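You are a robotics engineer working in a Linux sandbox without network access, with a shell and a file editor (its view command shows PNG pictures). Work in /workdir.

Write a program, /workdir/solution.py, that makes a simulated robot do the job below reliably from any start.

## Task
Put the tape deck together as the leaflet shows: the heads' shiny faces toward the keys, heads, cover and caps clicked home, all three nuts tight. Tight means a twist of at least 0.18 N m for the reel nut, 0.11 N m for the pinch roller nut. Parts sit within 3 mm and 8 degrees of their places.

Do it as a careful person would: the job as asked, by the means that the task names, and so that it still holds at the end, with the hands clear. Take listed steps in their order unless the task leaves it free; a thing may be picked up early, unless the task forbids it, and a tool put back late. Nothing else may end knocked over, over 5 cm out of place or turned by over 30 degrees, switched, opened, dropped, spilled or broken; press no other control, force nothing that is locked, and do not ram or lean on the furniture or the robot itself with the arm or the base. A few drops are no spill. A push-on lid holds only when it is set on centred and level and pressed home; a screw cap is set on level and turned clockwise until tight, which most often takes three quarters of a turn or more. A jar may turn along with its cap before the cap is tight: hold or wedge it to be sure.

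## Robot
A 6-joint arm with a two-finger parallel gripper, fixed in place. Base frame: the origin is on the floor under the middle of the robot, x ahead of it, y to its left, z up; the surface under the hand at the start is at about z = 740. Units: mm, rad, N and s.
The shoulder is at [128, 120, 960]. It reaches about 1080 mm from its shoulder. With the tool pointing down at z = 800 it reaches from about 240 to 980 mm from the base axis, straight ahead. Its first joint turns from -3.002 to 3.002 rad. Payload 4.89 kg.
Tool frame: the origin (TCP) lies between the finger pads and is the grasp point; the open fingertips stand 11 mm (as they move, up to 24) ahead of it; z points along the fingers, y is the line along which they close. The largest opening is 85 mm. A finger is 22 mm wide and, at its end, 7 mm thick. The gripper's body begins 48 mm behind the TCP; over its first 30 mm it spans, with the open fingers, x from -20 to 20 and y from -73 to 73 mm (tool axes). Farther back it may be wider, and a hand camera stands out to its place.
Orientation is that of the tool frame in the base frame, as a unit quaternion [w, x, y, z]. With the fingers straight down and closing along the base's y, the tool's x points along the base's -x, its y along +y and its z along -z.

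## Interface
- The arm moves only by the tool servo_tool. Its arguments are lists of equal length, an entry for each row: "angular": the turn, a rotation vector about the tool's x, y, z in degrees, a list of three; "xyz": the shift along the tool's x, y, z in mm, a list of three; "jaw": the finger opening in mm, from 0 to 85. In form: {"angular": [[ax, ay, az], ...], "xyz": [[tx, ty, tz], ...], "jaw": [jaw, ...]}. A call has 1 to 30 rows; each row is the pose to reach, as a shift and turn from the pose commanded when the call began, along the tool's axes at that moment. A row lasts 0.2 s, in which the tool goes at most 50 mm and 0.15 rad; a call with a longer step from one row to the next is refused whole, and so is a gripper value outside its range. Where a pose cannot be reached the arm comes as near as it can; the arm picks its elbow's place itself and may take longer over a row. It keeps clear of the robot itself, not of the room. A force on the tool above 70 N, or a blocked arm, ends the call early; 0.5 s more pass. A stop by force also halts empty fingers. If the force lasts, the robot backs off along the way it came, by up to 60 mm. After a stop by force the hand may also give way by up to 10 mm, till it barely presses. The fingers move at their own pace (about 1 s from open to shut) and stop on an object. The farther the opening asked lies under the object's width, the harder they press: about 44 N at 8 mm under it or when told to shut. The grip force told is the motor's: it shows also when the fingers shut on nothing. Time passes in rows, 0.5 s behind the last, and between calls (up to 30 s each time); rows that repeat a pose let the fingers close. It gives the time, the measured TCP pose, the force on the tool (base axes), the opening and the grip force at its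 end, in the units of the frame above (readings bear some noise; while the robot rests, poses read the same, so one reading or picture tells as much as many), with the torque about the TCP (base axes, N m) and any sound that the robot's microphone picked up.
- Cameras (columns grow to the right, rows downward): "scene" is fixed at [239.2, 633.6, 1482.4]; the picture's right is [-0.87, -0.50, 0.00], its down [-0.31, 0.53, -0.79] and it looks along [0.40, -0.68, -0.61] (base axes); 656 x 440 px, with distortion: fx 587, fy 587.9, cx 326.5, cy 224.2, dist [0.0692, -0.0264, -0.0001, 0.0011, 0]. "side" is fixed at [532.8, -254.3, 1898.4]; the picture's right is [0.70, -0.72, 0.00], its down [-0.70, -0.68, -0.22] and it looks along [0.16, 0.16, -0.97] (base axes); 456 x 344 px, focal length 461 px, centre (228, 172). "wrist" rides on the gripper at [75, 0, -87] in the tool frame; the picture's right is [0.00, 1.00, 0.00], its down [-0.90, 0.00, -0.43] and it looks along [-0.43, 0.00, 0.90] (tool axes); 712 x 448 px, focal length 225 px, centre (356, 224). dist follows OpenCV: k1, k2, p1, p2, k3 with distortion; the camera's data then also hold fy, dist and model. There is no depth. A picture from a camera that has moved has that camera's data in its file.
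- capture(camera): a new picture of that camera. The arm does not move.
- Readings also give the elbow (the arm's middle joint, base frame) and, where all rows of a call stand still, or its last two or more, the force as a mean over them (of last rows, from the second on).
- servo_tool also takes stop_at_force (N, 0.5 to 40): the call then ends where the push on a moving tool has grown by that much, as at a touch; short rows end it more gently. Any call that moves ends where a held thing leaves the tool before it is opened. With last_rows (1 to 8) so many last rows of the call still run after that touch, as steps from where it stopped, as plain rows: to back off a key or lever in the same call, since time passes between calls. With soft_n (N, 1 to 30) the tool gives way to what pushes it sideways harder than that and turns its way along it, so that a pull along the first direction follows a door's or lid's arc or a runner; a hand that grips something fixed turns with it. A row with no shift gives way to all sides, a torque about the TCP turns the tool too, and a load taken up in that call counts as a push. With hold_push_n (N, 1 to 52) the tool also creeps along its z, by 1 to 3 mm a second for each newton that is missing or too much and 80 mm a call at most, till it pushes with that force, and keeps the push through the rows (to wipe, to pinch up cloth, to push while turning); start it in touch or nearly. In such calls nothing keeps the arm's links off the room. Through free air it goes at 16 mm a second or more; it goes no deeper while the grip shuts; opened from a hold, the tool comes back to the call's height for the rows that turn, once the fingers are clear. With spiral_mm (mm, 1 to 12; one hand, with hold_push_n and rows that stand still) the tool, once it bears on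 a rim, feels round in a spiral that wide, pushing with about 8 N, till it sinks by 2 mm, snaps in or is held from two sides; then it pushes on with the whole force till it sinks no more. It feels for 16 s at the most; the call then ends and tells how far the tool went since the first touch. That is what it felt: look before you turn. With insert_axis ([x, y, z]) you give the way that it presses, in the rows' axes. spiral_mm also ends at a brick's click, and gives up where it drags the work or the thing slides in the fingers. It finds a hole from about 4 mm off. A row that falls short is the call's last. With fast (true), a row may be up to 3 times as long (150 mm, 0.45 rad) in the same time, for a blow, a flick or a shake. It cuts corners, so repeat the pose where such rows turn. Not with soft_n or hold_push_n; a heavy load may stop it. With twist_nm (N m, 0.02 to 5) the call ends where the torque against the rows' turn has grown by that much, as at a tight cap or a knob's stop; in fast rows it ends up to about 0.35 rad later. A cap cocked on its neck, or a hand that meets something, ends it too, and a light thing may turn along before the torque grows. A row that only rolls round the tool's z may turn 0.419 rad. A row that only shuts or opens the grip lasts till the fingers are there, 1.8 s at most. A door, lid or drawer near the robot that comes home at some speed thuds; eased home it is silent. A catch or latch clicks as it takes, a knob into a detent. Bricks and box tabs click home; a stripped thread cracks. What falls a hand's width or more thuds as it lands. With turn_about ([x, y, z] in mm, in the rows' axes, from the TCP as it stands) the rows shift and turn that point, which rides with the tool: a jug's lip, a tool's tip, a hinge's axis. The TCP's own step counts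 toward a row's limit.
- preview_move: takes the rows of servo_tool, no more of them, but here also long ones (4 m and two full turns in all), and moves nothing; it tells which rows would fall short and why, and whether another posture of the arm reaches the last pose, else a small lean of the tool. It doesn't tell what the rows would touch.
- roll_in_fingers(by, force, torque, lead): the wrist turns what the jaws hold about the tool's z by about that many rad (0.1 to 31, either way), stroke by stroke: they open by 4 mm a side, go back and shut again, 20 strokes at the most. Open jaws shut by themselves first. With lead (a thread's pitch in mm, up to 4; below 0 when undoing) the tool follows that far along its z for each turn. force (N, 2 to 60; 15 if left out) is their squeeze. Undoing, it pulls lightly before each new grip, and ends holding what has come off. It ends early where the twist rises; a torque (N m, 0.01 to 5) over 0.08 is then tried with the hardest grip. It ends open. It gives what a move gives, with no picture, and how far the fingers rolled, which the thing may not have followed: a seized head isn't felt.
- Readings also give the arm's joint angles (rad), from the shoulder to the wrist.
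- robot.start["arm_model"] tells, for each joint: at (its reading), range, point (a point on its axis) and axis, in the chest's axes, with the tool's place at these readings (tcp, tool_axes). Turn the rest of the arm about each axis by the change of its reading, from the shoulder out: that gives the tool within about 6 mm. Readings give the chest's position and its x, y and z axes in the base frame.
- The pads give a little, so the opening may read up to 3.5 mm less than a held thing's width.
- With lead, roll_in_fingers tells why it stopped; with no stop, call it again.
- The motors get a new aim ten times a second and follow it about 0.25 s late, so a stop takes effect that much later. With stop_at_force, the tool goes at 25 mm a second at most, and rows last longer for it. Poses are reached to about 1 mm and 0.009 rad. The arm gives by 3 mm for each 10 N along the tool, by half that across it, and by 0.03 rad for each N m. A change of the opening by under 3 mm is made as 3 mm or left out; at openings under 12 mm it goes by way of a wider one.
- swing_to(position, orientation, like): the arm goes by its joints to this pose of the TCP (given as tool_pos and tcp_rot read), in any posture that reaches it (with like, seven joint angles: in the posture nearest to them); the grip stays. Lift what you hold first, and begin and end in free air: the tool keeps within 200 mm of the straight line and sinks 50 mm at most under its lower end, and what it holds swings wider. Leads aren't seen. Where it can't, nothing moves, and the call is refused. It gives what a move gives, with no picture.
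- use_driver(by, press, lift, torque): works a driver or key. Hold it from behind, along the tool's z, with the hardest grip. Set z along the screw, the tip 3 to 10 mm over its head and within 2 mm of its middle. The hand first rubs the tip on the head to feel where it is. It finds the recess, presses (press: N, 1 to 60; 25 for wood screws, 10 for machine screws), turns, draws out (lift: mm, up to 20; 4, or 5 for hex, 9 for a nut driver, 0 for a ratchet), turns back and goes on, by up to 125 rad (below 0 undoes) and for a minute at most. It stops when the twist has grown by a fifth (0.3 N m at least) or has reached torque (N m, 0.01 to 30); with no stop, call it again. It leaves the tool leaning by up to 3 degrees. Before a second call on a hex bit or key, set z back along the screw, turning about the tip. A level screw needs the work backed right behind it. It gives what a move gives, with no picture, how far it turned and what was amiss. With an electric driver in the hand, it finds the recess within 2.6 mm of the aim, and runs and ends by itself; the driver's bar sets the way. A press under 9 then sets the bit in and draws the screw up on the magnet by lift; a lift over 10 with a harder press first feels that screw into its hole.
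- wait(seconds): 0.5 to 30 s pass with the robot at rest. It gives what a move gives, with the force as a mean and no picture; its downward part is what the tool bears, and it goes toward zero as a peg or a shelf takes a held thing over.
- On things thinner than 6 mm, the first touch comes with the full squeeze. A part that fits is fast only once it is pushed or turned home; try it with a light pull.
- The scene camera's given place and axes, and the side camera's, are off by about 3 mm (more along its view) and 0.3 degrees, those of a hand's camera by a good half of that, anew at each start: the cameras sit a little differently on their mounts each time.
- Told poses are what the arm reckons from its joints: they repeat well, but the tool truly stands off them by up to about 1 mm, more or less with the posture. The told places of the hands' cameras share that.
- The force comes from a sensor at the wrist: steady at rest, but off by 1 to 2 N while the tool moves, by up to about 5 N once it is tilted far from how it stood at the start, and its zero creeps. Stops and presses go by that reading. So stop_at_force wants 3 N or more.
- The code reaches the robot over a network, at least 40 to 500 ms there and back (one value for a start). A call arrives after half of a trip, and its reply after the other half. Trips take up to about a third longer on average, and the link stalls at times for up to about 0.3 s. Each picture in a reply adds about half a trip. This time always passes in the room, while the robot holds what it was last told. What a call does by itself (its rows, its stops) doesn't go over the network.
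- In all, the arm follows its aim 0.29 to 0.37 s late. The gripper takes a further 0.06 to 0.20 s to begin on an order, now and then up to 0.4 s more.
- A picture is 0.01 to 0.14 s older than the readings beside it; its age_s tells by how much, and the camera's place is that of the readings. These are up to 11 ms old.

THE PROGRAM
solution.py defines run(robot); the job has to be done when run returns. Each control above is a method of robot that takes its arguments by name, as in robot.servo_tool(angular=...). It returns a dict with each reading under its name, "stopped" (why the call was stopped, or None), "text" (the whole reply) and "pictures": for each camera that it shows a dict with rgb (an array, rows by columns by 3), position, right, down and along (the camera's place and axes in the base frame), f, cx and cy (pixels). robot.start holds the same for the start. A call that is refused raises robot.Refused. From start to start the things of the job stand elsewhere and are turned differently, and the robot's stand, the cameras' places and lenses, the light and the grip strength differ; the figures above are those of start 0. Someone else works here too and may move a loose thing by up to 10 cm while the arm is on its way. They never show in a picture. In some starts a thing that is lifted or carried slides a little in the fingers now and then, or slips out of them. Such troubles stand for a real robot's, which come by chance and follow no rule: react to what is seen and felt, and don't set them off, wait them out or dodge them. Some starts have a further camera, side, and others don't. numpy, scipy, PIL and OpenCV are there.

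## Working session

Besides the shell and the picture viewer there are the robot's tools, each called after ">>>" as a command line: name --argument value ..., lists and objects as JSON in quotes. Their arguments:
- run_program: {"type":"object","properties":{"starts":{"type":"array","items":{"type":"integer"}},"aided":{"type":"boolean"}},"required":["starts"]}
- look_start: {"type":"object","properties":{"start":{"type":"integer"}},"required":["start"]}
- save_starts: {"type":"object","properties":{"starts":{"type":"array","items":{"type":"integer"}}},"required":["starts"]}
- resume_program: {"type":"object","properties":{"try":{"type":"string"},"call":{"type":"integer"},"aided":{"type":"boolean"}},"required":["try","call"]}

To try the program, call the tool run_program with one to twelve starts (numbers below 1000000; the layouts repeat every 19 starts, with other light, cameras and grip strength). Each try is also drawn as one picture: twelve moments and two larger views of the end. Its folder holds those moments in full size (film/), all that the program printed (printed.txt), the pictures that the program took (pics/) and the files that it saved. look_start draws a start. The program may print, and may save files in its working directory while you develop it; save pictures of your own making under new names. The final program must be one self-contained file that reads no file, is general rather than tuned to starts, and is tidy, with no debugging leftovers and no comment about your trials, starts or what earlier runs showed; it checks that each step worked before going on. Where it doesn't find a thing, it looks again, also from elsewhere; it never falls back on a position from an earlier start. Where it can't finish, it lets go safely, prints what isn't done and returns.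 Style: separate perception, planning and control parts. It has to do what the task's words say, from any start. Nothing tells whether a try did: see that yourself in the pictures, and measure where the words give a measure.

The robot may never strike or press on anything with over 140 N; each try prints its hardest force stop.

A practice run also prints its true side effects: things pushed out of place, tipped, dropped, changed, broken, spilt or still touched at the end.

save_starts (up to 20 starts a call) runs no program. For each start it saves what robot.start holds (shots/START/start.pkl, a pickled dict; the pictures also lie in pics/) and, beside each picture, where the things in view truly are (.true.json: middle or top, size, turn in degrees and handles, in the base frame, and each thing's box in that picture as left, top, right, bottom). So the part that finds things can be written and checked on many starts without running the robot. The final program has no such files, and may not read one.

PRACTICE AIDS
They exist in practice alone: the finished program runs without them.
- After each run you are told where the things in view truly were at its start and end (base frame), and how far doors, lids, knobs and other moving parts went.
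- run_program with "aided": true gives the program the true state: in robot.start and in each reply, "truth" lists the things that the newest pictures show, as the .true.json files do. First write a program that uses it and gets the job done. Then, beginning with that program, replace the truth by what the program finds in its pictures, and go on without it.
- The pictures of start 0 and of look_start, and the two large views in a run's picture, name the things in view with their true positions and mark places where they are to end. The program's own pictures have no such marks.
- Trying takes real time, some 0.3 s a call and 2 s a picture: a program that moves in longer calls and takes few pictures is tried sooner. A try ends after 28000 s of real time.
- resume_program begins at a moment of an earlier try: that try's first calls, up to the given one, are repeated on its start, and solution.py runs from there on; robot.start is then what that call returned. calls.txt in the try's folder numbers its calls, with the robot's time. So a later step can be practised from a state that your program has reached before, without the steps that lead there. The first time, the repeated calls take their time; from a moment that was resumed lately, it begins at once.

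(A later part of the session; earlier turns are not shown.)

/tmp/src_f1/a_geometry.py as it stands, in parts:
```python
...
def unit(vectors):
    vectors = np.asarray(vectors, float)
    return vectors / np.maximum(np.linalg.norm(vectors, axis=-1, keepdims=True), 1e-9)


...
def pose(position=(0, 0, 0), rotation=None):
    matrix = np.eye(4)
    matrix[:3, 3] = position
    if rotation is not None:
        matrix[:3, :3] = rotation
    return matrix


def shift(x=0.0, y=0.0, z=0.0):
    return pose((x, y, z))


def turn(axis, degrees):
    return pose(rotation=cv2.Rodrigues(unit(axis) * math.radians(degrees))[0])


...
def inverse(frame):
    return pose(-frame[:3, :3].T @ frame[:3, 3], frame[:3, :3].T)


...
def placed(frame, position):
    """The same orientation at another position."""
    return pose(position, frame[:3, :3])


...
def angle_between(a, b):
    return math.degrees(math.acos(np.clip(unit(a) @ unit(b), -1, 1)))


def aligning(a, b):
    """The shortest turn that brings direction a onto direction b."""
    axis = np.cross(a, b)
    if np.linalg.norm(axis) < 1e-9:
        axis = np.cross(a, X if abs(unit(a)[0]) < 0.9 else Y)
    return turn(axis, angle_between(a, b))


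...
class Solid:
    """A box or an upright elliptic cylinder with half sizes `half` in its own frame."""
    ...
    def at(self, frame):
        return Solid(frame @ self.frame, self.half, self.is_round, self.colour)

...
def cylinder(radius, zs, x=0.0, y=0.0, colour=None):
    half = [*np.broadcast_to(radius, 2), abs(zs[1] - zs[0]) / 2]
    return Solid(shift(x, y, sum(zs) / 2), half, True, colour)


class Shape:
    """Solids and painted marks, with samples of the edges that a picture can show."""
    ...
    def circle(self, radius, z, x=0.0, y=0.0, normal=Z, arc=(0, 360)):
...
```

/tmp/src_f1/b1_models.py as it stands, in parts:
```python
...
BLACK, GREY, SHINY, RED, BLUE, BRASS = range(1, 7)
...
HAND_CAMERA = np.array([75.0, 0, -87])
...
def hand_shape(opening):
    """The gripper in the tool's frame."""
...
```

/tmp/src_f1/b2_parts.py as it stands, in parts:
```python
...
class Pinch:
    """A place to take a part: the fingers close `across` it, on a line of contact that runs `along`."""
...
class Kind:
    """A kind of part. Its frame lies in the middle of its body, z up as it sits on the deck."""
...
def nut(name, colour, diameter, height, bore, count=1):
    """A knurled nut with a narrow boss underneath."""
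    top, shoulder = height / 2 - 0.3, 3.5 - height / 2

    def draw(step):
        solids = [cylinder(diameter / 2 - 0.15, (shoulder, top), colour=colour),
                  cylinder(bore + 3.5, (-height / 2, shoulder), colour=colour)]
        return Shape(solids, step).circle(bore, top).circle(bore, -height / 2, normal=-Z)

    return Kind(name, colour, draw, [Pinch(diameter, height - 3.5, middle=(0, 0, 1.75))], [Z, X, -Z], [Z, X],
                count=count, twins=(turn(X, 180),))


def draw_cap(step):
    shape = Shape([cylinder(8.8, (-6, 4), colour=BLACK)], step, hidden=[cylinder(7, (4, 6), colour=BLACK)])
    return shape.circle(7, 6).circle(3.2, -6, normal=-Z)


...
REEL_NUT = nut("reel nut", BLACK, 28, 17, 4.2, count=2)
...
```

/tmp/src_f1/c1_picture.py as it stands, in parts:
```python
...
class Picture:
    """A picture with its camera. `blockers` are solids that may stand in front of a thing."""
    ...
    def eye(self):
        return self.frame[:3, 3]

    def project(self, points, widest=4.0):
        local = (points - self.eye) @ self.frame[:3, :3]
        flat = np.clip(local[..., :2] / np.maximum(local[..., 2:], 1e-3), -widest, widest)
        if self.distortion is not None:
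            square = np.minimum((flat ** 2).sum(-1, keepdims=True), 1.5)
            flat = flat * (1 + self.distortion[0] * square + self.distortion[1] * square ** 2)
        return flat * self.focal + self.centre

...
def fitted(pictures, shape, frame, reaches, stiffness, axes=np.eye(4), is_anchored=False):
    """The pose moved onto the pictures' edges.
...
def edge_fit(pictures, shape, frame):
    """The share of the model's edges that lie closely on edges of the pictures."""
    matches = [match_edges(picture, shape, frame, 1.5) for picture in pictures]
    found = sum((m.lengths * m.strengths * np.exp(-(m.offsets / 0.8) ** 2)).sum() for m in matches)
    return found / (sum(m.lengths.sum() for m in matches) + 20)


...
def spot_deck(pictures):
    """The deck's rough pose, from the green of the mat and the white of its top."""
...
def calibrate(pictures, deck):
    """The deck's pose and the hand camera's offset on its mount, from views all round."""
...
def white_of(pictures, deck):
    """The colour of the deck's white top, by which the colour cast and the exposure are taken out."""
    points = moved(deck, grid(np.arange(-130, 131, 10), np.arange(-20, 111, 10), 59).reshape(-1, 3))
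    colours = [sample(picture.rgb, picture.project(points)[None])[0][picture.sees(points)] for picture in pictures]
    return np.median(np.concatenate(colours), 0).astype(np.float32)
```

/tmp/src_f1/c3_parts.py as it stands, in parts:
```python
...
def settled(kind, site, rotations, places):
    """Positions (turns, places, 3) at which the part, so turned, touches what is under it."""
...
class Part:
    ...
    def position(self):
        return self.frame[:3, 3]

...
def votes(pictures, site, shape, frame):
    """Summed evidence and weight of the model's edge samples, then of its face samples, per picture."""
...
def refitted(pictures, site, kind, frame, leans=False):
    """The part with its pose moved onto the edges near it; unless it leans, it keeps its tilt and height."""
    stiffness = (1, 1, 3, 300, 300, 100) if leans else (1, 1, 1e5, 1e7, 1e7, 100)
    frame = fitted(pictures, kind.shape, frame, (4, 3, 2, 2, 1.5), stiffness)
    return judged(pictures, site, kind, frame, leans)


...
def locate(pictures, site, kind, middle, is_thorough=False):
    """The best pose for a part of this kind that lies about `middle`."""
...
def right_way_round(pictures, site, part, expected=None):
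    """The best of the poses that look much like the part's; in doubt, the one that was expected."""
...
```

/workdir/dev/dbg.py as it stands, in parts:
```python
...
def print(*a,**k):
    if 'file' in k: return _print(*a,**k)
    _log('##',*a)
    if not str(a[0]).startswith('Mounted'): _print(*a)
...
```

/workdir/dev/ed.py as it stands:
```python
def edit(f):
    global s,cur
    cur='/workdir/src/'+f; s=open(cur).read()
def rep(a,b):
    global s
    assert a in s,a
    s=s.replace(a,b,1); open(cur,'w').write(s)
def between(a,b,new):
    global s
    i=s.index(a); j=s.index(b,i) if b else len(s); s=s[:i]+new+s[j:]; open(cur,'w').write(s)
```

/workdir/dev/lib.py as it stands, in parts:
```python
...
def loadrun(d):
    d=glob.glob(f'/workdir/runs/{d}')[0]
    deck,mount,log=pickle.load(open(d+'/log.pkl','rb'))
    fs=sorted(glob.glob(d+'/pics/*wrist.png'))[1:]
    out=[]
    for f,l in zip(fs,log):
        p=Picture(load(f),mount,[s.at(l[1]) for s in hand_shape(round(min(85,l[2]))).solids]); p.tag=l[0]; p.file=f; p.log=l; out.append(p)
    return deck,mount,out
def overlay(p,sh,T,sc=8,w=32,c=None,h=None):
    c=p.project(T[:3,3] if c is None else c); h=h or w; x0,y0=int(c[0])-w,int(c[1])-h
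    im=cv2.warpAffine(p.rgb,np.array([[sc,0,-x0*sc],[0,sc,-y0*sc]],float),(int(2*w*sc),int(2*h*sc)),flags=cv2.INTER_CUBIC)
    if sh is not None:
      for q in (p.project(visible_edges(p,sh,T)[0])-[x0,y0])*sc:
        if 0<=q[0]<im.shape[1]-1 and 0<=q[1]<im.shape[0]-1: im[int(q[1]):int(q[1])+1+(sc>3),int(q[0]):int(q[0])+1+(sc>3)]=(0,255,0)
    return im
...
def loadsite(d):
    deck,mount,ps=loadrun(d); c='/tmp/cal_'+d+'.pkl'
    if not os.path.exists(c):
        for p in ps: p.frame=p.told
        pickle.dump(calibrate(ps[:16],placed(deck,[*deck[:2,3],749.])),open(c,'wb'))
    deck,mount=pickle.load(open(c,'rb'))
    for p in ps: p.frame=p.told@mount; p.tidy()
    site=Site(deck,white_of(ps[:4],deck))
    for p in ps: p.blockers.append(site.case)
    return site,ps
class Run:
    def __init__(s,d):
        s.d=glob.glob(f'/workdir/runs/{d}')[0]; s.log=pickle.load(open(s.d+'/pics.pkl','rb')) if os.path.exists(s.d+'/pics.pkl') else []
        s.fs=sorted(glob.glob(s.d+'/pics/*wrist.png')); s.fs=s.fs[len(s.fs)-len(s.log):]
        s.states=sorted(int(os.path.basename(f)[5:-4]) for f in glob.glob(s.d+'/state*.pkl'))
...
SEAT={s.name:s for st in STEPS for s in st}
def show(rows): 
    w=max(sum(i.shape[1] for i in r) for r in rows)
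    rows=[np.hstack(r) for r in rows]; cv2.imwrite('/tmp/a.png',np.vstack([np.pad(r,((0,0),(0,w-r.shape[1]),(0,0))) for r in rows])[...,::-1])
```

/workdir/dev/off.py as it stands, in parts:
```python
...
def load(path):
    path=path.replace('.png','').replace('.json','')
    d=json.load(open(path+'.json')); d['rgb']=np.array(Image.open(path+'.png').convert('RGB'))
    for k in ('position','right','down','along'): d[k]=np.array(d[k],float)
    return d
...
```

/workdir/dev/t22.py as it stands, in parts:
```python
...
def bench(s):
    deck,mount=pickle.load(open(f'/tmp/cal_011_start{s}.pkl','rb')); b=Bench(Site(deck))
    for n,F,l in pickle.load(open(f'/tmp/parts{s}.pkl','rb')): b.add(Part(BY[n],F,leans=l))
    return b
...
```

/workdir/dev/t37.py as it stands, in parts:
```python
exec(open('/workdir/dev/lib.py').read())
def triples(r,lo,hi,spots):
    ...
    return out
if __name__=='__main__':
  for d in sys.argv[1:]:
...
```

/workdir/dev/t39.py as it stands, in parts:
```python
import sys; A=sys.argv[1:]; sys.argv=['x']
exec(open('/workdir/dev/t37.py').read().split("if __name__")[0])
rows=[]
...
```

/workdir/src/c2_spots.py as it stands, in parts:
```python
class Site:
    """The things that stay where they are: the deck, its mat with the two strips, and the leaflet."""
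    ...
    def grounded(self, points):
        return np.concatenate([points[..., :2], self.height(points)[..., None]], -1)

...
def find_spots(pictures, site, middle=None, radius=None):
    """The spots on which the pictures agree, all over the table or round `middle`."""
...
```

```bash
cd /workdir; cat > dev/t41.py <<'E'
exec(open('/workdir/dev/lib.py').read())
def final_run(d):
    d=glob.glob(f'/workdir/runs/{d}')[0]
    fs=sorted(glob.glob(d+'/pics/*wrist.png'))[1:]
    c='/tmp/cal_'+os.path.basename(d)+'.pkl'
    if not os.path.exists(c):
        ps=[Picture(load(f)) for f in fs[:16]]
        for p in ps:
            tool=p.told@inverse(CAM); p.blockers=[s.at(tool) for s in hand_shape(85).solids]
        deck=spot_deck([Picture(load(d+'/pics/000_scene.png'))])
        deck,_=calibrate(ps[:4],deck); deck,mount=calibrate(ps,deck)
        pickle.dump((deck,mount,white_of(ps[:4],deck)),open(c,'wb'))
    deck,mount,white=pickle.load(open(c,'rb')); site=Site(deck,white)
    def pic(n,gap=85):
        p=Picture(load(f'{d}/pics/{n:03d}_wrist.png'),mount); p.tool=p.told@inverse(CAM)
        p.blockers=[s.at(p.tool) for s in hand_shape(gap).solids]+[site.case]; return p
    return site,pic
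CAM=pose(HAND_CAMERA,np.array([[0,1,0],[-0.9031,0,-0.4294],[-0.4294,0,0.9031]]).T)
def nut2(diameter,height,bore,boss,bh,step=1.5):
    top,shoulder=height/2-0.3,bh-height/2
    solids=[cylinder(diameter/2-0.15,(shoulder,top),colour=BLACK),cylinder(boss,(-height/2,shoulder),colour=BLACK)]
    return Shape(solids,step).circle(bore,top).circle(bore,-height/2,normal=-Z)
if __name__=='__main__':
    site,pic=final_run('025_start1001')
    rows=[]
    for ns in ((751,753,755),(732,734,736),(821,823,825)):
        ps=[pic(n) for n in ns]
        if ns[0]==821: T=site.deck@SEAT['right reel nut'].frame
        else:
            sp=find_spots(ps,site); print([(s.middle,s.radius) for s in sp])
            sp=min(sp,key=lambda s:np.linalg.norm(ps[0].project(s.middle)-{751:[230,194],732:[441,195]}[ns[0]]))
            part=locate(ps,site,REEL_NUT,sp.middle); T=part.frame
            for tw in (np.eye(4),turn(X,180)):
                q=refitted(ps,site,REEL_NUT,T@tw); print(q.position,q.frame[2,2],q.score,q.edges,q.colour)
        T=pose(T[:3,3])@turn(X,180)
        res=[]
        for boss in np.arange(7.5,11.1,0.5):
            for bh in (2,2.5,3,3.5,4,4.5):
                sh=nut2(28,17,4.2,boss,bh); F=fitted(ps,sh,T,(3,2,2,1.5),(1,1,1,1e7,1e7,100))
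                res.append((edge_fit(ps,sh,F),boss,bh,F))
        res.sort(key=lambda r:-r[0]); print(ns,[(round(r[0],3),float(r[1]),r[2]) for r in res[:6]],res[0][3][:3,3],T[:3,3])
        rows.append([overlay(p,nut2(28,17,4.2,*res[0][1:3]),res[0][3],sc=6,w=30) for p in ps])
    show(rows)
E
python3 dev/t41.py
```

```text
[(array([ 484.97, -109.4 ,  746.  ]), 15.84658145904541), (array([602.  ,  14.23, 755.  ]), 85.05302429199219)]
[ 485.08 -109.67  748.5 ] 0.9999999877058332 150.7721343700386 0.4917001139228529 0.7341406157388723
[ 485.07 -109.79  748.5 ] -0.9999999923130318 148.8780598542548 0.4384868185550523 0.7202569963743223
(751, 753, 755) [(np.float64(0.637), 9.0, 3.5), (np.float64(0.63), 9.0, 3), (np.float64(0.629), 9.0, 4), (np.float64(0.612), 9.0, 2.5), (np.float64(0.609), 9.0, 4.5), (np.float64(0.585), 10.5, 4)] [ 484.9  -109.76  749.52] [ 485.09 -109.66  748.5 ]
[(array([ 585.55, -124.93,  747.1 ]), 23.773963928222656), (array([600.02,  70.23, 755.  ]), 93.04846954345703), (array([ 632.94, -194.78,  755.  ]), 8.246312141418457)]
[ 582.06 -119.94  753.81] -0.8995068239952297 150.55548196408992 0.4599382452300391 0.6387872897728113
[ 582.34 -119.79  753.8 ] 0.8994978694696453 100.4820678024174 0.33959489081804817 0.6183648016580593
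(732, 734, 736) [(np.float64(0.316), 8.5, 4), (np.float64(0.316), 8.0, 3.5), (np.float64(0.315), 8.5, 3.5), (np.float64(0.313), 8.0, 4), (np.float64(0.311), 7.5, 3.5), (np.float64(0.309), 9.0, 4)] [ 582.1  -120.17  753.31] [ 582.08 -120.06  753.81]
(821, 823, 825) [(np.float64(0.568), 9.0, 4), (np.float64(0.567), 9.0, 3.5), (np.float64(0.557), 9.0, 3), (np.float64(0.555), 9.5, 4), (np.float64(0.552), 9.0, 4.5), (np.float64(0.545), 9.5, 3.5)] [787.4  -43.57 841.7 ] [786.98 -42.82 841.5 ]
```

View /tmp/a.png

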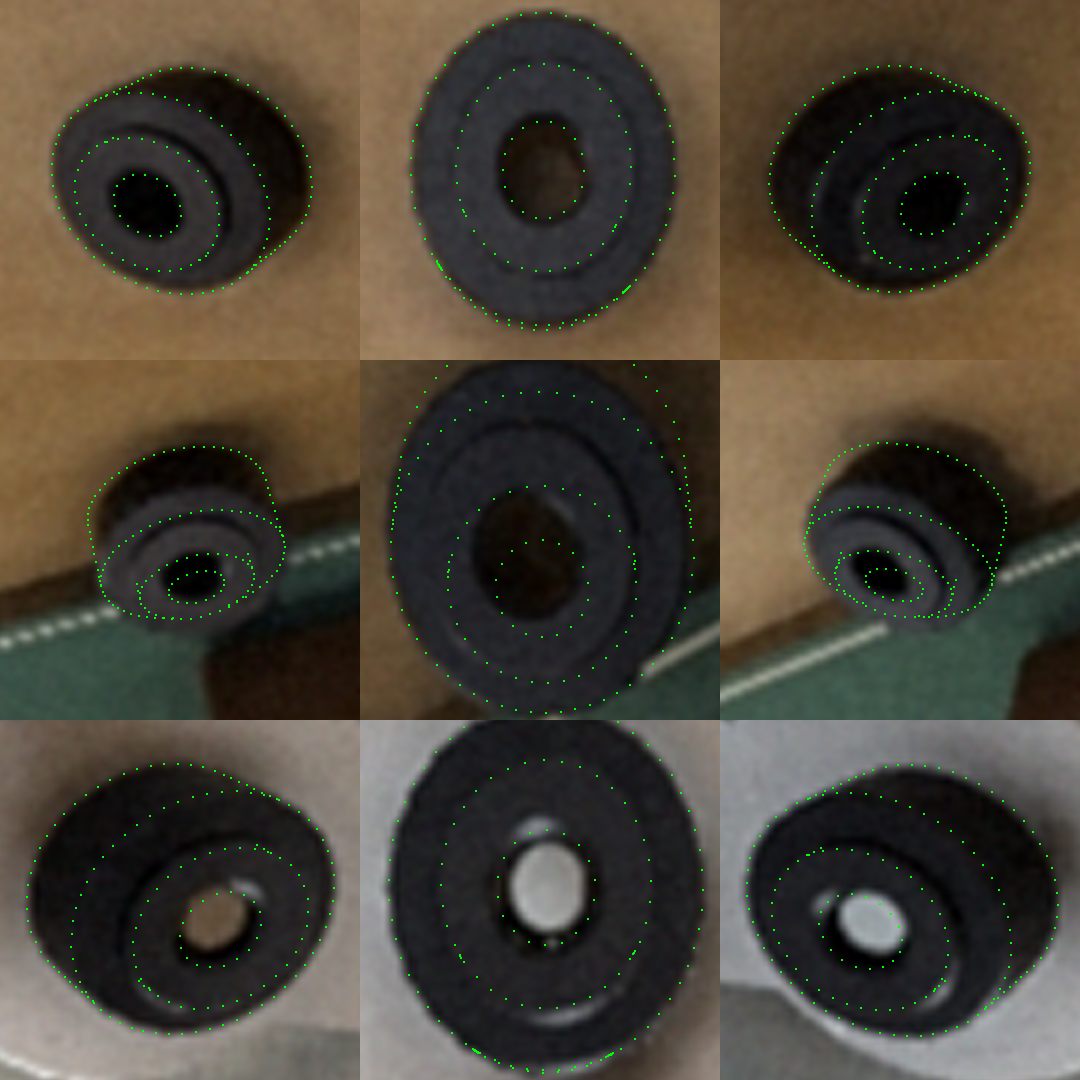

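```bash
cd /workdir; grep -H "add .*nut" runs/*/log.txt | grep -v "up\[ *-\?0\. *-\?0\. *10\.\]" | cut -c1-170 | tail -40; grep -c "add .*nut" runs/*/log.txt | awk -F: '{s+=$2} END{print s}'; ls runs | tr '\n' ' '
```

```text
runs/014_start1/log.txt:44 add reel nut [ 633.5 -331.2  753.4] up[ 5. -0.  9.] s179 e0.62 c0.76 leans True
runs/014_start5/log.txt:38 add reel nut [ 584.2 -376.3  753.3] up[5. 0. 9.] s174 e0.66 c0.61 leans True
runs/015_start46/log.txt:63 add pinch roller nut [ 532.2 -167.9  750.4] up[10. -0. -0.] s61 e0.45 c0.20 True
runs/017_start20/log.txt:44 add reel nut [ 632.8 -330.7  753.4] up[ 5. -0.  8.] s191 e0.64 c0.81 leans True
runs/017_start23/log.txt:44 add pinch roller nut [ 634.6 -262.4  750.9] up[ 7. -0.  7.] s66 e0.55 c-0.16 leans True
runs/017_start24/log.txt:38 add reel nut [ 583.7 -375.2  752.7] up[4. 0. 9.] s175 e0.62 c0.72 leans True
runs/017_start28/log.txt:38 add reel nut [ 559.  -379.9  754.2] up[-0.  7.  8.] s147 e0.65 c0.42 leans True
runs/018_start29/log.txt:44 add pinch roller nut [ 485.1 -355.4  750. ] up[4. 0. 9.] s91 e0.58 c0.42 leans True
runs/019_start29/log.txt:44 add pinch roller nut [ 484.9 -355.3  749.7] up[4. 0. 9.] s81 e0.59 c0.15 leans True
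runs/020_start105/log.txt:44 add pinch roller nut [ 486.3 -355.2  750. ] up[ 5. -0.  9.] s64 e0.51 c0.13 leans True
runs/020_start29/log.txt:44 add pinch roller nut [ 485.4 -355.5  750.4] up[ 5. -0.  9.] s90 e0.58 c0.40 leans True
runs/021_start105/log.txt:44 add pinch roller nut [ 486.  -354.9  749.2] up[4. 1. 9.] s67 e0.53 c0.11 leans True
runs/021_start105/log.txt:548 add reel nut [658.2 215.2 762.9] up[10.  0. -0.] s132 e0.44 c0.80 True
runs/021_start122/log.txt:63 add pinch roller nut [ 534.  -169.6  750.4] up[10.  0. -0.] s46 e0.37 c0.32 True
runs/021_start138/log.txt:38 add reel nut [ 581.9 -377.   752.8] up[5. 0. 9.] s206 e0.71 c0.77 leans True
runs/024_start122/log.txt:63 add pinch roller nut [ 534.1 -169.6  750.4] up[10. -0. -0.] s61 e0.41 c0.34 True
runs/024_start153/log.txt:45 add reel nut [ 633.2 -330.1  753.1] up[ 5. -0.  9.] s190 e0.67 c0.75 leans True
runs/024_start156/log.txt:44 add pinch roller nut [ 636.9 -263.9  750.7] up[ 6. -0.  8.] s68 e0.58 c-0.25 leans True
runs/024_start161/log.txt:39 add reel nut [ 560.8 -378.6  754.3] up[0. 6. 8.] s153 e0.69 c0.48 leans True
169
002_start1 003_start0 004_start0 005_start0 006_start0 007_start0 008_start0 009_start0 010_start0 010_start13 010_start7 010_start8 011_start0 011_start1 011_start11 011_start13 011_start15 011_start17 011_start2 011_start3 011_start4 011_start7 011_start8 011_start9 013_start0 014_start0 014_start1 014_start13 014_start5 014_start6 014_start7 015_start0 015_start21 015_start26 015_start46 015_start68 015_start93 016_start0 017_start20 017_start22 017_start23 017_start24 017_start25 017_start28 018_start29 018_start31 018_start32 018_start33 018_start34 018_start35 018_start37 019_start29 019_start31 019_start33 019_start35 020_start105 020_start114 020_start121 020_start127 020_start29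 021_start105 021_start116 021_start122 021_start125 021_start131 021_start138 022_start122 023_start122 024_start122 024_start153 024_start155 024_start156 024_start158 024_start161 025_start1000 025_start1001 025_start1002 025_start1003 025_start1004 025_start1005 
```

```bash
cd /workdir; cat src/d2_moves.py
```

```text
APPROACH = 32.0           # the straight way along the fingers, to a part and away from it
SNUG, ROOMY = 6.0, 13.0   # how much wider than a part the fingers open
LEAST_CONTACT = 4.0
LEEWAY = 3.5              # how far above the ground a part may be let go
HOVER = 22.0              # the height from which a part is lowered onto the ground
DRAG_LENGTH = 40.0
REGRIP_COST = 3.0         # on the scale on which a plain, roomy grip costs about 2


class Grips:
    """All the ways to hold a kind of part, as tool poses in the part's frame."""

    def __init__(self, kind):
        self.kind = kind
        rows = [row for pinch in kind.pinches for sign in (1, -1) for angle in range(0, 360, 5)
                for row in self.at_angle(pinch, sign * pinch.across, angle)]
        self.holds, self.widths, self.costs = [np.array(column) for column in zip(*rows)]
        self.slants = np.degrees(np.arccos(np.clip(-self.holds[:, 2, 2], -1, 1)))
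        self.is_axial = (self.slants < 1) & (np.abs(self.holds[:, :2, 3]).max(1) < 0.01)

    @staticmethod
    def at_angle(pinch, across, angle):
        """Pose, width and cost of the grips with one direction of the fingers: the less contact, the dearer."""
        forward = moved(turn(across, angle), -pinch.along)
        rotation = np.stack([np.cross(across, forward), across, forward], 1)
        sideways, _, ahead = pinch.along @ rotation
        line, tip = spaced(-pinch.length / 2, pinch.length / 2, 0.25), finger_length(pinch.width)
        for side in (0, -3, 3):
            for depth in np.arange(-6, 7, 1.0):
                contact = ((np.abs(line * sideways - side) < 9) & (line * ahead < depth - 2 * abs(sideways))).sum() / 4
                if contact >= LEAST_CONTACT:
                    yield (pose(pinch.middle + rotation @ [side, 0, depth - tip], rotation), pinch.width,
                           14 / min(contact, 12) + 0.15 * abs(side) + pinch.cost)

    @lru_cache(None)
    def stances(self, up):
        """When `up` points up: each grip's cost by the hand's lean, and the hand's height over the part's foot."""
        upward = np.array(up) @ self.holds[:, :3, :3]
        lean = np.degrees(np.arccos(np.clip(-upward[:, 2], -1, 1)))
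        sideways = np.degrees(np.arcsin(upward[:, 1] / 1.01))
        room = self.holds[:, :3, 3] @ up - (self.kind.rough.corners @ up).min()
        usable = lean <= STEEPEST
        for width in np.unique(self.widths):
            corners = np.r_[hand_shape(round(width + SNUG)).corners, CAMERA_HOUSING.corners]
            which = usable & (self.widths == width)
            room[which] += (upward[which] @ corners.T).min(1)
        return np.where(usable, (lean / 28) ** 2 + (sideways / 20) ** 2, np.inf), room

    def likeness(self, frame, tools):
        """For each grip on a part at `frame`, how many of the tool poses it resembles."""
        count = np.zeros(len(self.holds))
        for tool in tools:
            hold = inverse(frame) @ tool
            count += ((np.linalg.norm(self.holds[:, :3, 3] - hold[:3, 3], axis=1) < 20)
                      & ((self.holds[:, :3, :3] * hold[:3, :3]).sum((1, 2)) > 2.7))
        return count

    @lru_cache(None)
    def fits_round(self, index):
        """Whether the open hand stays clear of the part itself."""
        points = moved(self.holds[index], hand_points(round(self.widths[index] + SNUG))[0])
        return min(solid.distance(points).min() for solid in self.kind.rough.solids) > 1


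grips_of = lru_cache(None)(Grips)


def working_gap(space, tool, width, enough=6.0):
    """The least room that the hand has while it takes or leaves a part at this pose."""
    gap = enough
    for spot, opening in ((tool, width + SNUG), (tool, width), (tool @ shift(z=-APPROACH), width + SNUG),
                          (raised(tool, 25), width)):
        gap = min(gap, space.hand_gap(spot, opening, enough=enough))
        if gap < -2:
            break
    return gap


def widest_opening(space, tool, width):
    """How far the fingers can open round a part here, to allow for an error in its place."""
    for opening in np.arange(width + ROOMY, width + SNUG, -2.0):
        if min(space.hand_gap(tool @ shift(z=-back), opening, enough=2) for back in (0, APPROACH / 2)) > 0.5:
            return opening
    return width + SNUG


class Station:
    """A pose of a part at which the hand is to take it or leave it; it may be let go up to `leeway` higher."""

    def __init__(self, space, kind, frame, seat=None, surcharge=0.0, leeway=0.0):
        self.space, self.grips, self.frame, self.seat = space, grips_of(kind), frame, seat
        costs, room = self.grips.stances(tuple(np.round(frame[2, :3], 3)))
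        self.drops = np.clip(1.6 - room, 0, leeway)
        self.estimates = np.where(room + self.drops > 0.6, costs + surcharge + 0.7 * self.drops, np.inf)
        if seat is not None and seat.twist:
            self.estimates[~self.grips.is_axial] = np.inf
        elif seat is not None:
            self.estimates += np.maximum(self.grips.slants - 42, 0) ** 2 / 40
        self.known = {}

    def gap(self, index):
        tool, width = raised(self.frame @ self.grips.holds[index], self.drops[index]), self.grips.widths[index]
        if not reachable(tool, 8):
            return -np.inf
        if self.seat is not None and self.seat.clicks:
            tool = raised(tool, 2 - self.drops[index])   # the last bit can be pressed from above
        return working_gap(self.space, tool, width)

    def cost(self, index):
        if index not in self.known:
            gap, width = self.gap(index), self.grips.widths[index]
            self.known[index] = self.estimates[index] + 4 * math.exp(-gap / 1.6) if gap > 0 else np.inf
            if gap > 0 and self.seat is None:
                opening = widest_opening(self.space, self.frame @ self.grips.holds[index], width)
                self.known[index] += 0.15 * (width + ROOMY - opening)
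        return self.known[index]


@dataclass(eq=False)
class Move:
    """One pick and place: to a seat, or to a free place on the way there."""
    start: Station
    end: Station
    hold: np.ndarray   # the tool's pose in the part's frame
    width: float
    cost: float


def cheapest(stations, index, limit):
    """The station where a grip costs least, and that cost, if it is below `limit`."""
    best = None
    for station in sorted(stations, key=lambda station: station.estimates[index]):
        if station.estimates[index] + 0.5 >= limit:
            break
        if station.cost(index) < limit:
            best, limit = station, station.cost(index)
    return best, limit


def best_move(starts, ends, slack=0.3, most_trials=1500, limit=np.inf):
    """The cheapest move from one of the starts to one of the ends, give or take `slack`, below `limit`."""
    if not ends:
        return None
    grips = starts[0].grips
    at_start, at_end = [np.min([station.estimates for station in stations], 0) for stations in (starts, ends)]
    bounds, best, limit = grips.costs + at_start + at_end, None, min(limit, 1e3)
    for index in np.argsort(bounds)[:most_trials]:
        if bounds[index] >= limit:
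            break
        start, taking = cheapest(starts, index, limit - grips.costs[index] - at_end[index])
        if start is not None and grips.fits_round(index):
            end, leaving = cheapest(ends, index, limit - grips.costs[index] - taking)
            if end is not None:
                best = Move(start, end, grips.holds[index], grips.widths[index], grips.costs[index] + taking + leaving)
                limit = best.cost - slack
    return best


def look_alikes(kind, frame):
    """The poses that leave a part just as it is; for a round one, the first has its y axis level."""
    if not kind.period:
        frame = frame @ turn(Z, heading(frame[2, :2]) if abs(frame[2, 2]) < 0.999 else 0)
    return [frame @ turn(Z, angle) for angle in np.arange(0, 360, kind.period or 15)]


def free_places(bench, part, count=2):
    """Level places with room all round, within easy reach and not far from the part."""
    site, kind = bench.site, part.kind
    points = site.grounded(moved(site.deck, grid(np.arange(-480, 441, 20), np.arange(-330, 181, 20)).reshape(-1, 3)))
    ring = offsets_around(kind.radius + 18, (kind.radius + 18) / 3)
    is_level = (site.height(points[:, None] + ring) == points[:, 2:]).all(1) & (points[:, 2] <= MAT_HEIGHT + 0.1)
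    is_inside = WORK_AREA.at(site.deck).local(points)[:, 1] > kind.radius + 35 - WORK_AREA.half[1]
    points = points[is_level & is_inside]
    solids = [solid for solid in bench.space(part).solids if solid is not site.mat]
    room = np.min([solid.distance(points + 10 * Z) + (40 if solid in site.strips else 0) for solid in solids], 0)
    stretch_out = np.linalg.norm(points[:, :2] - SHOULDER[:2], axis=1)
    scores = (np.minimum(room - kind.radius, 100) - 0.06 * np.linalg.norm(points - part.position, axis=1)
              - 0.4 * np.maximum(np.abs(stretch_out - 540) - 110, 0))
    scores[room < kind.radius + 12] = -np.inf
    places = []
    while len(places) < count and np.isfinite(scores).any():
        places.append(points[scores.argmax()])
        scores[np.linalg.norm(points - places[-1], axis=1) < 150] = -np.inf
    return places


def stages(bench, part, ups=None):
    """Poses in which the part can be set down safely, or with one of `ups` pointing up."""
    frames = []
    for place in free_places(bench, part):
        for up in ups or part.kind.stands:
            height = -(part.kind.rough.corners @ up).min()
            frames += [pose(place + height * Z) @ turn(Z, yaw) @ aligning(up, Z) for yaw in range(0, 360, 30)]
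    return frames


def releases(space, kind, frame, surcharge=0.0):
    """Where a part can be let go so as to settle in a pose: a squat round one also rights itself from a tilt."""
    stations = [Station(space, kind, frame, surcharge=surcharge, leeway=LEEWAY)]
    if kind.twins and not kind.period:
        for sign in (1, -1):
            tilted = frame @ turn(Y, sign * (25 if frame[2, 2] > 0.9 else 10))
            dip = moved(frame, kind.points)[:, 2].min() - moved(tilted, kind.points)[:, 2].min()
            stations.append(Station(space, kind, raised(tilted, dip), surcharge=surcharge + 2, leeway=LEEWAY))
    return stations


def lies_true(part):
    """Whether its tilt is known well enough to take it straight to its seat."""
    return not part.leans and (part.kind.period > 0 or part.frame[2, 2] > 0.99)


def plan_move(bench, part, seat=None):
    """The next move toward the seat, by way of regrips where they pay; without a seat, out of the way."""
    space, kind = bench.space(part), part.kind

    def takings(frames):
        return [Station(space, kind, frame, surcharge=3 * grips_of(kind).likeness(frame, bench.failed_grips))
                for frame in frames]

    starts = takings(look_alikes(kind, part.frame))
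    if seat is None:
        return best_move(starts, [end for frame in stages(bench, part) for end in releases(space, kind, frame)])
    ends = [Station(space, kind, frame, seat, leeway=2 * seat.clicks)
            for frame in look_alikes(kind, bench.site.deck @ seat.frame)]
    best = best_move(starts, ends) if lies_true(part) else None
    least = min(np.min(end.estimates + end.grips.costs) for end in ends) + (7 if kind.period == 360 else 2)
    waiting = None
    while ends and (best is None or best.cost > least + REGRIP_COST + 2):
        waiting = takings(stages(bench, part)) if waiting is None else waiting
        onward = [(stage, best_move([stage], ends, slack=1.0, most_trials=60)) for stage in waiting]
        least = min((step.cost + REGRIP_COST for _, step in onward if step), default=np.inf)
        onward = [(stage, step if step and step.cost < least + 3 else None) for stage, step in onward]
        ends = [end for stage, step in onward if step
                for end in releases(space, kind, stage.frame, step.cost + REGRIP_COST)]
        waiting = [stage for stage, step in onward if step is None]
        best = best_move(starts, ends, limit=best.cost if best else np.inf) or best
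        least += 2
    return best


def plan_clearing(bench, part):
    """A neighbour that keeps the hand from a part, with the move that takes it away; or None."""
    others = sorted(bench.parts(part), key=lambda other: np.linalg.norm(other.position - part.position))
    near = [other for other in others if other in bench.loose
            and np.linalg.norm(other.position - part.position) < other.kind.radius + 110]
    for count, other in enumerate(near, 1):
        space = bench.space(part, *near[:count])
        starts = [Station(space, part.kind, frame) for frame in look_alikes(part.kind, part.frame)]
        if best_move(starts, starts[:1] + [Station(space, part.kind, frame) for frame in stages(bench, part)], 9):
            move = plan_move(bench, other)
            if move is not None:
                return other, move
    return None


@dataclass(eq=False)
class Drag:
    """Shut fingers bear on a part with the tool at `tool`, and draw it along `way`."""
    tool: np.ndarray
    way: np.ndarray


def plan_drag(bench, part):
    """How to draw a part out of a tight place, to where it has most room; or None."""
    space, points = bench.space(part), moved(part.frame, part.kind.points)
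    walls = [solid for solid in space.solids if solid.corners[:, 2].max() > points[:, 2].min() + 4]
    top, area = [*part.position[:2], points[:, 2].max()], WORK_AREA.at(bench.site.deck)

    def room(way):
        return min(wall.distance(points + way).min() for wall in walls)

    for way in sorted((DRAG_LENGTH * turn(Z, angle)[:3, 0] for angle in range(0, 360, 30)), key=room, reverse=True):
        is_open = all(room(share * way) > min(room(0), 2) - 1 for share in (0.25, 0.5, 0.75, 1))
        if is_open and area.distance(part.position + way * 1.5) <= area.distance(part.position) + 1:
            for lean in (0, 12, 24, 36):
                tools = [pose(top) @ turn(cross(Z, way), lean) @ tool_down(yaw) @ shift(z=-finger_length(0))
                         for yaw in heading(way) + np.array([0, 180, 90, -90])]
                for tool in tools:
                    if reachable(tool, 8) and min(space.hand_gap(pose(s * way) @ tool, 0) for s in (0, 0.5, 1)) > 1:
                        return Drag(tool, way)
    return None


def plan_resting(bench, part, hold, width, tool):
    """The best pose in which to let go of a part that is in the hand, which now stands at `tool`."""
    space, load = bench.space(part), moved(inverse(hold), part.kind.points)
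    as_it_hangs = -hold[:3, 2]
    for ups, drops in ((part.kind.stands, (0, 3)), (part.kind.rests, (0, 3, 6)), ([as_it_hangs], (0, 3, 6, 10))):
        frames = sorted(stages(bench, part, ups), key=lambda frame: round(lean_of(frame @ hold) / 5))
        for frame in [raised(frame, drop) for drop in drops for frame in frames]:
            if (reachable(frame @ hold, 8) and working_gap(space, frame @ hold, width) > 0
                    and space.route(tool, raised(frame @ hold, HOVER), width, load)):
                return frame
    return None


def plan_strokes(space, kind, frame):
    """For a nut whose seat is at `frame`: the tool's pose where a stroke begins, and how far it may turn."""
    width = kind.pinches[0].width
    tool = placed(tool_down(), moved(frame, [0, 0, finger_length(width) - 2]))
    tools = [posture_of(tool).unrolled @ turn(Z, roll) for roll in range(-160, 161, 5)]
    is_clear = [space.hand_gap(tool, width + 11, enough=2) > 1.5 for tool in tools]
    spans = [5 * min(len(list(takewhile(bool, is_clear[i:]))) - 1, 32) for i in range(len(tools))]
    best = max(range(len(tools)), key=lambda i: spans[i] - 0.01 * abs(5 * i + spans[i] / 2 - 160))
    if spans[best] < 20:
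        raise Trouble(f"there is no room to turn the {kind.name}")
    return tools[best], spans[best]


def most_urgent(bench, seats):
    """Of a step's open seats, the one to work on: a hand that leans with a head should do so over empty seats."""
    def rank(seat):
        parts = bench.of_kind(seat.kind)
        if any(bench.site.height(part.position[None])[0] > MAT_HEIGHT + 50 for part in parts):
            return -200   # it lies on the deck, in the way of the others
        if seat.kind.period != 360 or not parts:
            return 0
        up = parts[0].frame[2, :3]
        return -100 if abs(up[0]) < 0.7 else np.sign(up[0]) * (seat.frame[0, 3] - HEAD_PLATE.frame[0, 3])

    return min(seats, key=rank)
```

```bash
cd /workdir; cat > dev/t42.py <<'E'
exec(open('/workdir/dev/t41.py').read().split("if __name__")[0])
exec(open('/workdir/dev/t37.py').read().split("if __name__")[0].split('\n',1)[1])
# gather close-up triples of nuts from earlier runs
cases=[]
for d in sorted(glob.glob('/workdir/runs/0[12]*')):
    name=os.path.basename(d)
    if not os.path.exists(d+'/pics.pkl') or int(name[:3])<14 or name[:3] in('016','022','023'): continue
    try:
        r=Run(name); first=r.states[0]; hi=max(n for n in range(1,len(r.log)+1) if r.log[n-1][3]<=first); b=r.bench(0)
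    except Exception as e: print(name,e); continue
    tr=triples(r,17,hi,None)
    for p in b.loose:
        if 'nut' in p.kind.name:
            c,ns=min(tr,key=lambda t:np.linalg.norm(t[0][:2]-p.position[:2]))
            if np.linalg.norm(c[:2]-p.position[:2])<30: cases.append((name,ns,p.kind.name,p.frame,p.leans))
pickle.dump(cases,open('/tmp/nutcases.pkl','wb')); print(len(cases), sum('pinch' in c[2] for c in cases))
rows=[]
for name,ns,kn,T,leans in cases:
    if 'pinch' in kn and abs(T[2,2])<0.8 and len(rows)<4:
        r=Run(name); ps=[r.pic(n) for n in ns]; res=[]
        for boss in np.arange(5,9.1,0.5):
            for bh in (2.5,3,3.5,4):
                sh=nut2(21,13.5,3.15,boss,bh); F=fitted(ps,sh,T,(3,2,2,1.5),(1,1,1,300,300,100))
                res.append((edge_fit(ps,sh,F),boss,bh,F))
        res.sort(key=lambda r:-r[0]); print(name,[(round(float(r[0]),3),float(r[1]),r[2]) for r in res[:6]])
        rows.append([overlay(p,s,res[0][3],sc=6,w=20) for s in (None,nut2(21,13.5,3.15,*res[0][1:3])) for p in ps])
show(rows)
E
time python3 dev/t42.py
```

```text
134 44
015_start46 [(0.528, 5.0, 4), (0.522, 5.5, 4), (0.516, 7.0, 4), (0.515, 6.0, 4), (0.515, 6.5, 4), (0.51, 7.5, 4)]
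021_start122 [(0.526, 5.5, 4), (0.522, 6.5, 4), (0.521, 5.0, 4), (0.517, 6.0, 4), (0.513, 7.5, 4), (0.513, 7.0, 4)]
024_start122 [(0.535, 5.5, 4), (0.533, 6.0, 4), (0.533, 6.5, 4), (0.53, 7.0, 4), (0.527, 5.0, 4), (0.513, 7.5, 4)]
real	0m4.763s
user	0m4.730s
sys	0m0.166s
```

View /tmp/a.png

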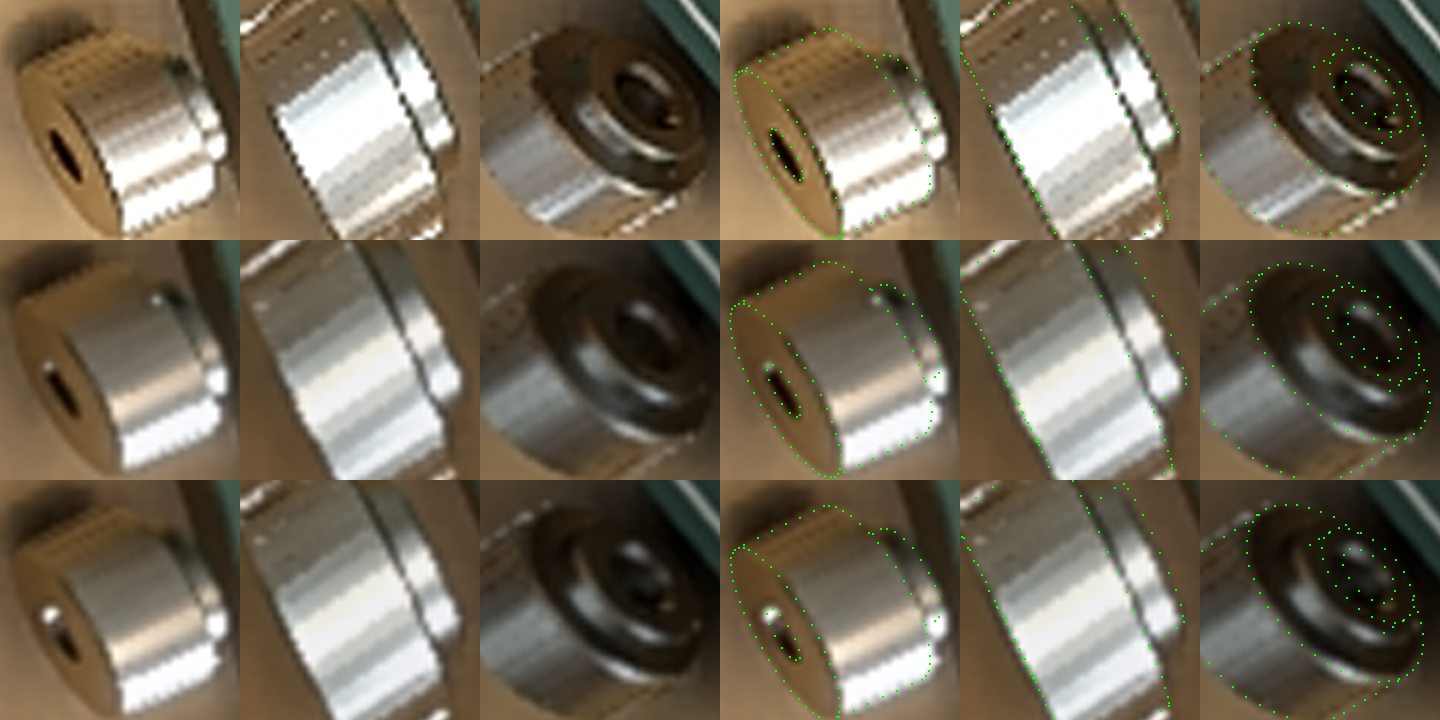

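```bash
cd /workdir; cat > /tmp/e.py <<'E'
exec(open('/workdir/dev/ed.py').read())
edit('b2_parts.py')
rep('''    top, shoulder = height / 2 - 0.3, 3.5 - height / 2
''','''    top, shoulder, boss = height / 2 - 0.3, 3.5 - height / 2, 0.32 * diameter
''')
rep('cylinder(bore + 3.5, (-height / 2, shoulder)','cylinder(boss, (-height / 2, shoulder)')
E
cat dev/ed.py; python3 /tmp/e.py; cat > dev/t43.py <<'E'
exec(open('/workdir/dev/t41.py').read().split("if __name__")[0])
cases=pickle.load(open('/tmp/nutcases.pkl','rb'))
def tell(kind):
    d=kind.pinches[0].width; h=kind.pinches[0].length+3.5
    return Shape([],1.5,hidden=[cylinder(d/2,(3.5-h/2,h/2)),cylinder(.32*d,(-h/2,3.5-h/2))]).circle(.32*d,-h/2,normal=-Z).circle(.32*d+.05,3.45-h/2,normal=-Z)
def feats(ps,site,kind,T,leans):
    out=[]
    for tw in (np.eye(4),turn(X,180)):
        F=T@tw
        if not leans: F=placed(F,settled(kind,site,F[None,:3,:3],F[None,:3,3])[0,0])
        q=refitted(ps,site,kind,F,leans); out.append(q)
    up,down=sorted(out,key=lambda q:-q.frame[2,2]); tl=tell(kind)
    v=votes(ps,site,tl,down.frame)
    return [up.score,down.score,up.edges,down.edges,v[0]/max(v[1],1e-6),v[1],edge_fit(ps,tl,down.frame)]
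res=[]
for name,ns,kn,T,leans in cases:
    if abs(T[2,2])<0.3: continue
    r=Run(name); ps=[r.pic(n) for n in ns]
    res.append((name,kn,leans,feats(ps,ps[0].bench.site,BY[kn],T,leans)))
for kn in ('reel nut','pinch roller nut'):
    A=np.array([r[3] for r in res if r[1]==kn]); print(kn,len(A))
    for nm,v in (('down/up',A[:,1]/A[:,0]),('de',A[:,3]-A[:,2]),('tell',A[:,4]),('len',A[:,5]),('tellfit',A[:,6]),('score',A[:,0])): print('  ',nm,np.percentile(v,[0,10,50,90,97,100]))
for r in res:
    if r[3][1]/r[3][0]>0.9: print(r[:3],np.array(r[3]))
site,pic=final_run('025_start1001')
print('upside down:')
for ns,T,leans in (((751,753,755),shift(485,-109.7,748.5),False),((732,734,736),shift(582.06,-119.94,753.8)@aligning(Z,unit(np.array([-.43,0,.9]))),True),((821,823,825),site.deck@SEAT['right reel nut'].frame,True),((878,880,882),site.deck@SEAT['right reel nut'].frame,True),((934,936,938),site.deck@SEAT['right reel nut'].frame,True)):
    print(ns,np.array(feats([pic(n) for n in ns],site,REEL_NUT,T,leans)))
E
time python3 dev/t43.py
```

```text
def edit(f):
    global s,cur
    cur='/workdir/src/'+f; s=open(cur).read()
def rep(a,b):
    global s
    assert a in s,a
    s=s.replace(a,b,1); open(cur,'w').write(s)
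def between(a,b,new):
    global s
    i=s.index(a); j=s.index(b,i) if b else len(s); s=s[:i]+new+s[j:]; open(cur,'w').write(s)
reel nut 90
   down/up [0.23 0.36 0.44 0.54 0.77 0.81]
   de [-0.44 -0.37 -0.28 -0.2  -0.19 -0.16]
   tell [-0.15 -0.12 -0.06  0.02  0.1   0.2 ]
   len [85.3  86.79 87.29 88.28 88.78 94.75]
   tellfit [0.   0.01 0.02 0.05 0.07 0.09]
   score [ 96.89 127.78 147.71 178.26 189.63 204.61]
pinch roller nut 41
   down/up [0.19 0.25 0.32 0.4  0.52 0.66]
   de [-0.42 -0.38 -0.33 -0.23 -0.19 -0.17]
   tell [-0.04 -0.02  0.03  0.14  0.2   0.21]
   len [66.3  66.3  66.81 67.32 67.73 67.83]
   tellfit [0.01 0.02 0.03 0.09 0.12 0.15]
   score [ 64.77  70.22 102.41 122.9  129.43 131.41]
upside down:
(751, 753, 755) [150.73 165.66   0.49   0.47   0.51  87.29   0.41]
(732, 734, 736) [143.06 186.93   0.52   0.57   0.58  87.29   0.46]
(821, 823, 825) [136.43 155.02   0.62   0.57   0.53  86.79   0.43]
(878, 880, 882) [135.62 158.22   0.62   0.58   0.56  87.29   0.47]
(934, 936, 938) [122.88 151.76   0.59   0.56   0.52  87.78   0.39]
real	1m4.221s
user	1m2.400s
sys	0m0.900s
```

```bash
cd /workdir; cat > /tmp/e.py <<'E'
exec(open('/workdir/dev/ed.py').read())
edit('b2_parts.py')
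between('''    top, shoulder, boss =''','''def draw_cap''','''    top, shoulder, boss = height / 2 - 0.3, 3.5 - height / 2, 0.32 * diameter
    solids = [cylinder(diameter / 2 - 0.15, (shoulder, top), colour=colour),
              cylinder(boss, (-height / 2, shoulder), colour=colour)]

    def draw(step):
        return Shape(solids, step).circle(bore, top).circle(bore, -height / 2, normal=-Z)

    rims = Shape([], 1.5, hidden=[Solid(solid.frame, solid.half, True, None) for solid in solids])
    rims.circle(boss, -height / 2, normal=-Z).circle(boss + 0.05, shoulder - 0.05, normal=-Z)
    return Kind(name, colour, draw, [Pinch(diameter, height - 3.5, middle=(0, 0, 1.75))], [Z, X, -Z], [Z, X],
                count=count, twins=(turn(X, 180),), telltale=rims)


''')
E
python3 /tmp/e.py; sed -n 100,135p src/a_geometry.py; cat > dev/t44.py <<'E'
exec(open('/workdir/dev/t41.py').read().split("if __name__")[0])
cases=pickle.load(open('/tmp/nutcases.pkl','rb'))
def both(ps,site,kind,T,leans):
    out=[]
    for tw in (np.eye(4),turn(X,180)):
        F=T@tw
        if not leans: F=placed(F,settled(kind,site,F[None,:3,:3],F[None,:3,3])[0,0])
        q=refitted(ps,site,kind,F,leans); out+=[q.score,q.clarity,votes(ps,site,kind.telltale,q.frame)@[4,-1.1,6,3.6]]
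    return np.array(out)
for name,ns,kn,T,leans in cases:
    if T[2,2]>0.95: continue
    r=Run(name); ps=[r.pic(n) for n in ns]; site=ps[0].bench.site
    p=right_way_round(ps,site,locate(ps,site,BY[kn],site.grounded(T[None,:3,3])[0]))
    print(name,kn,T[2,2].round(2),both(ps,site,BY[kn],T,leans),'located',round(angle_between(p.frame[:3,2],T[:3,2])),np.linalg.norm(p.position-T[:3,3]).round(1))
site,pic=final_run('025_start1001')
for ns,m in (((751,753,755),[485,-109.7,740]),((732,734,736),[585,-124,747])):
    ps=[pic(n) for n in ns]; p=right_way_round(ps,site,locate(ps,site,REEL_NUT,np.array(m,float))); print(p.position,p.frame[2,2],both(ps,site,REEL_NUT,p.frame,p.leans))
E
python3 dev/t44.py
```

```text
class Solid:
    """A box or an upright elliptic cylinder with half sizes `half` in its own frame."""

    def __init__(self, frame, half, is_round=False, colour=None):
        self.frame, self.half = frame, np.array(half, float)
        self.is_round, self.colour = is_round, colour

    def local(self, points):
        return (points - self.frame[:3, 3]) @ self.frame[:3, :3]

    def distance(self, points):
        """Distance of points from the surface, negative inside."""
        points = self.local(points)
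        excess = np.abs(points) - self.half
        if self.is_round:
            radial = np.linalg.norm(points[..., :2] / self.half[:2], axis=-1) - 1
            excess = np.stack([radial * self.half[:2].min(), excess[..., 2]], -1)
        return np.linalg.norm(np.maximum(excess, 0), axis=-1) + np.minimum(excess.max(-1), 0)

    def hides(self, points, eyes):
        """Whether the solid stands between points and eyes (the two broadcast)."""
        half = np.maximum(self.half - 0.2, 0.05)
        start = self.local(points) / half
        way = self.local(eyes) / half - start
        way = np.where(np.abs(way) < 1e-9, 1e-9, way)
        slabs = slice(2, 3) if self.is_round else slice(0, 3)
        a, b = (-1 - start[..., slabs]) / way[..., slabs], (1 - start[..., slabs]) / way[..., slabs]
        enter, leave = np.minimum(a, b).max(-1), np.maximum(a, b).min(-1)
        if self.is_round:
            square = (way[..., :2] ** 2).sum(-1)
            middle = -(start[..., :2] * way[..., :2]).sum(-1) / square
            spread = middle ** 2 - ((start[..., :2] ** 2).sum(-1) - 1) / square
            spread = np.sqrt(np.maximum(spread, 0))
            enter, leave = np.maximum(enter, middle - spread), np.minimum(leave, middle + spread)
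        return np.maximum(enter, 0) < np.minimum(leave, 1)

014_start1 reel nut 0.87 [ 176.45    0.99    0.    -27.58   -0.14 -112.71] located 0 0.0
014_start5 reel nut 0.89 [ 174.08    0.97    0.     24.12    0.12 -117.16] located 2 0.1
015_start46 pinch roller nut -0.0 [80.41  0.82 19.26 23.54  0.22 11.38] located 25 5.0
017_start20 reel nut 0.84 [ 189.91    1.04    0.     -3.28   -0.02 -111.18] located 0 0.0
017_start24 reel nut 0.9 [ 178.15    0.99    0.     19.93    0.1  -119.38] located 5 0.3
017_start28 reel nut 0.76 [152.82   0.89   0.   -32.72  -0.17 -97.17] located 0 0.1
018_start29 pinch roller nut 0.93 [ 91.54   0.87   0.     5.21   0.05 -33.08] located 0 0.1
019_start29 pinch roller nut 0.92 [ 82.43   0.77   0.   -57.91  -0.5  -84.14] located 1 0.1
020_start105 pinch roller nut 0.88 [ 64.77   0.61   0.   -47.58  -0.42 -80.18] located 2 0.1
020_start29 pinch roller nut 0.89 [ 89.71   0.86   0.    28.94   0.26 -18.1 ] located 7 1.1
021_start105 pinch roller nut 0.93 [ 67.58   0.64   0.   -54.07  -0.48 -84.28] located 1 0.1
021_start122 pinch roller nut -0.0 [60.2   0.62 12.36  3.15  0.03 -8.93] located 25 4.7
021_start138 reel nut 0.88 [ 204.61    1.12    0.     43.47    0.21 -113.14] located 1 0.0
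024_start122 pinch roller nut -0.0 [89.53  0.84 25.24 39.82  0.38 13.96] located 25 4.8
024_start153 reel nut 0.87 [ 189.49    1.05    0.     38.95    0.19 -110.32] located 0 0.0
024_start161 reel nut 0.76 [ 154.46    0.93    0.    -47.93   -0.26 -108.85] located 0 0.0
[ 485.01 -109.77  748.2 ] -0.999999996472745 [247.79   1.15  81.41 150.67   0.8    0.  ]
[ 581.72 -119.65  754.  ] -0.9384629327809734 [290.5    1.42 106.43 143.26   0.79   0.  ]
```

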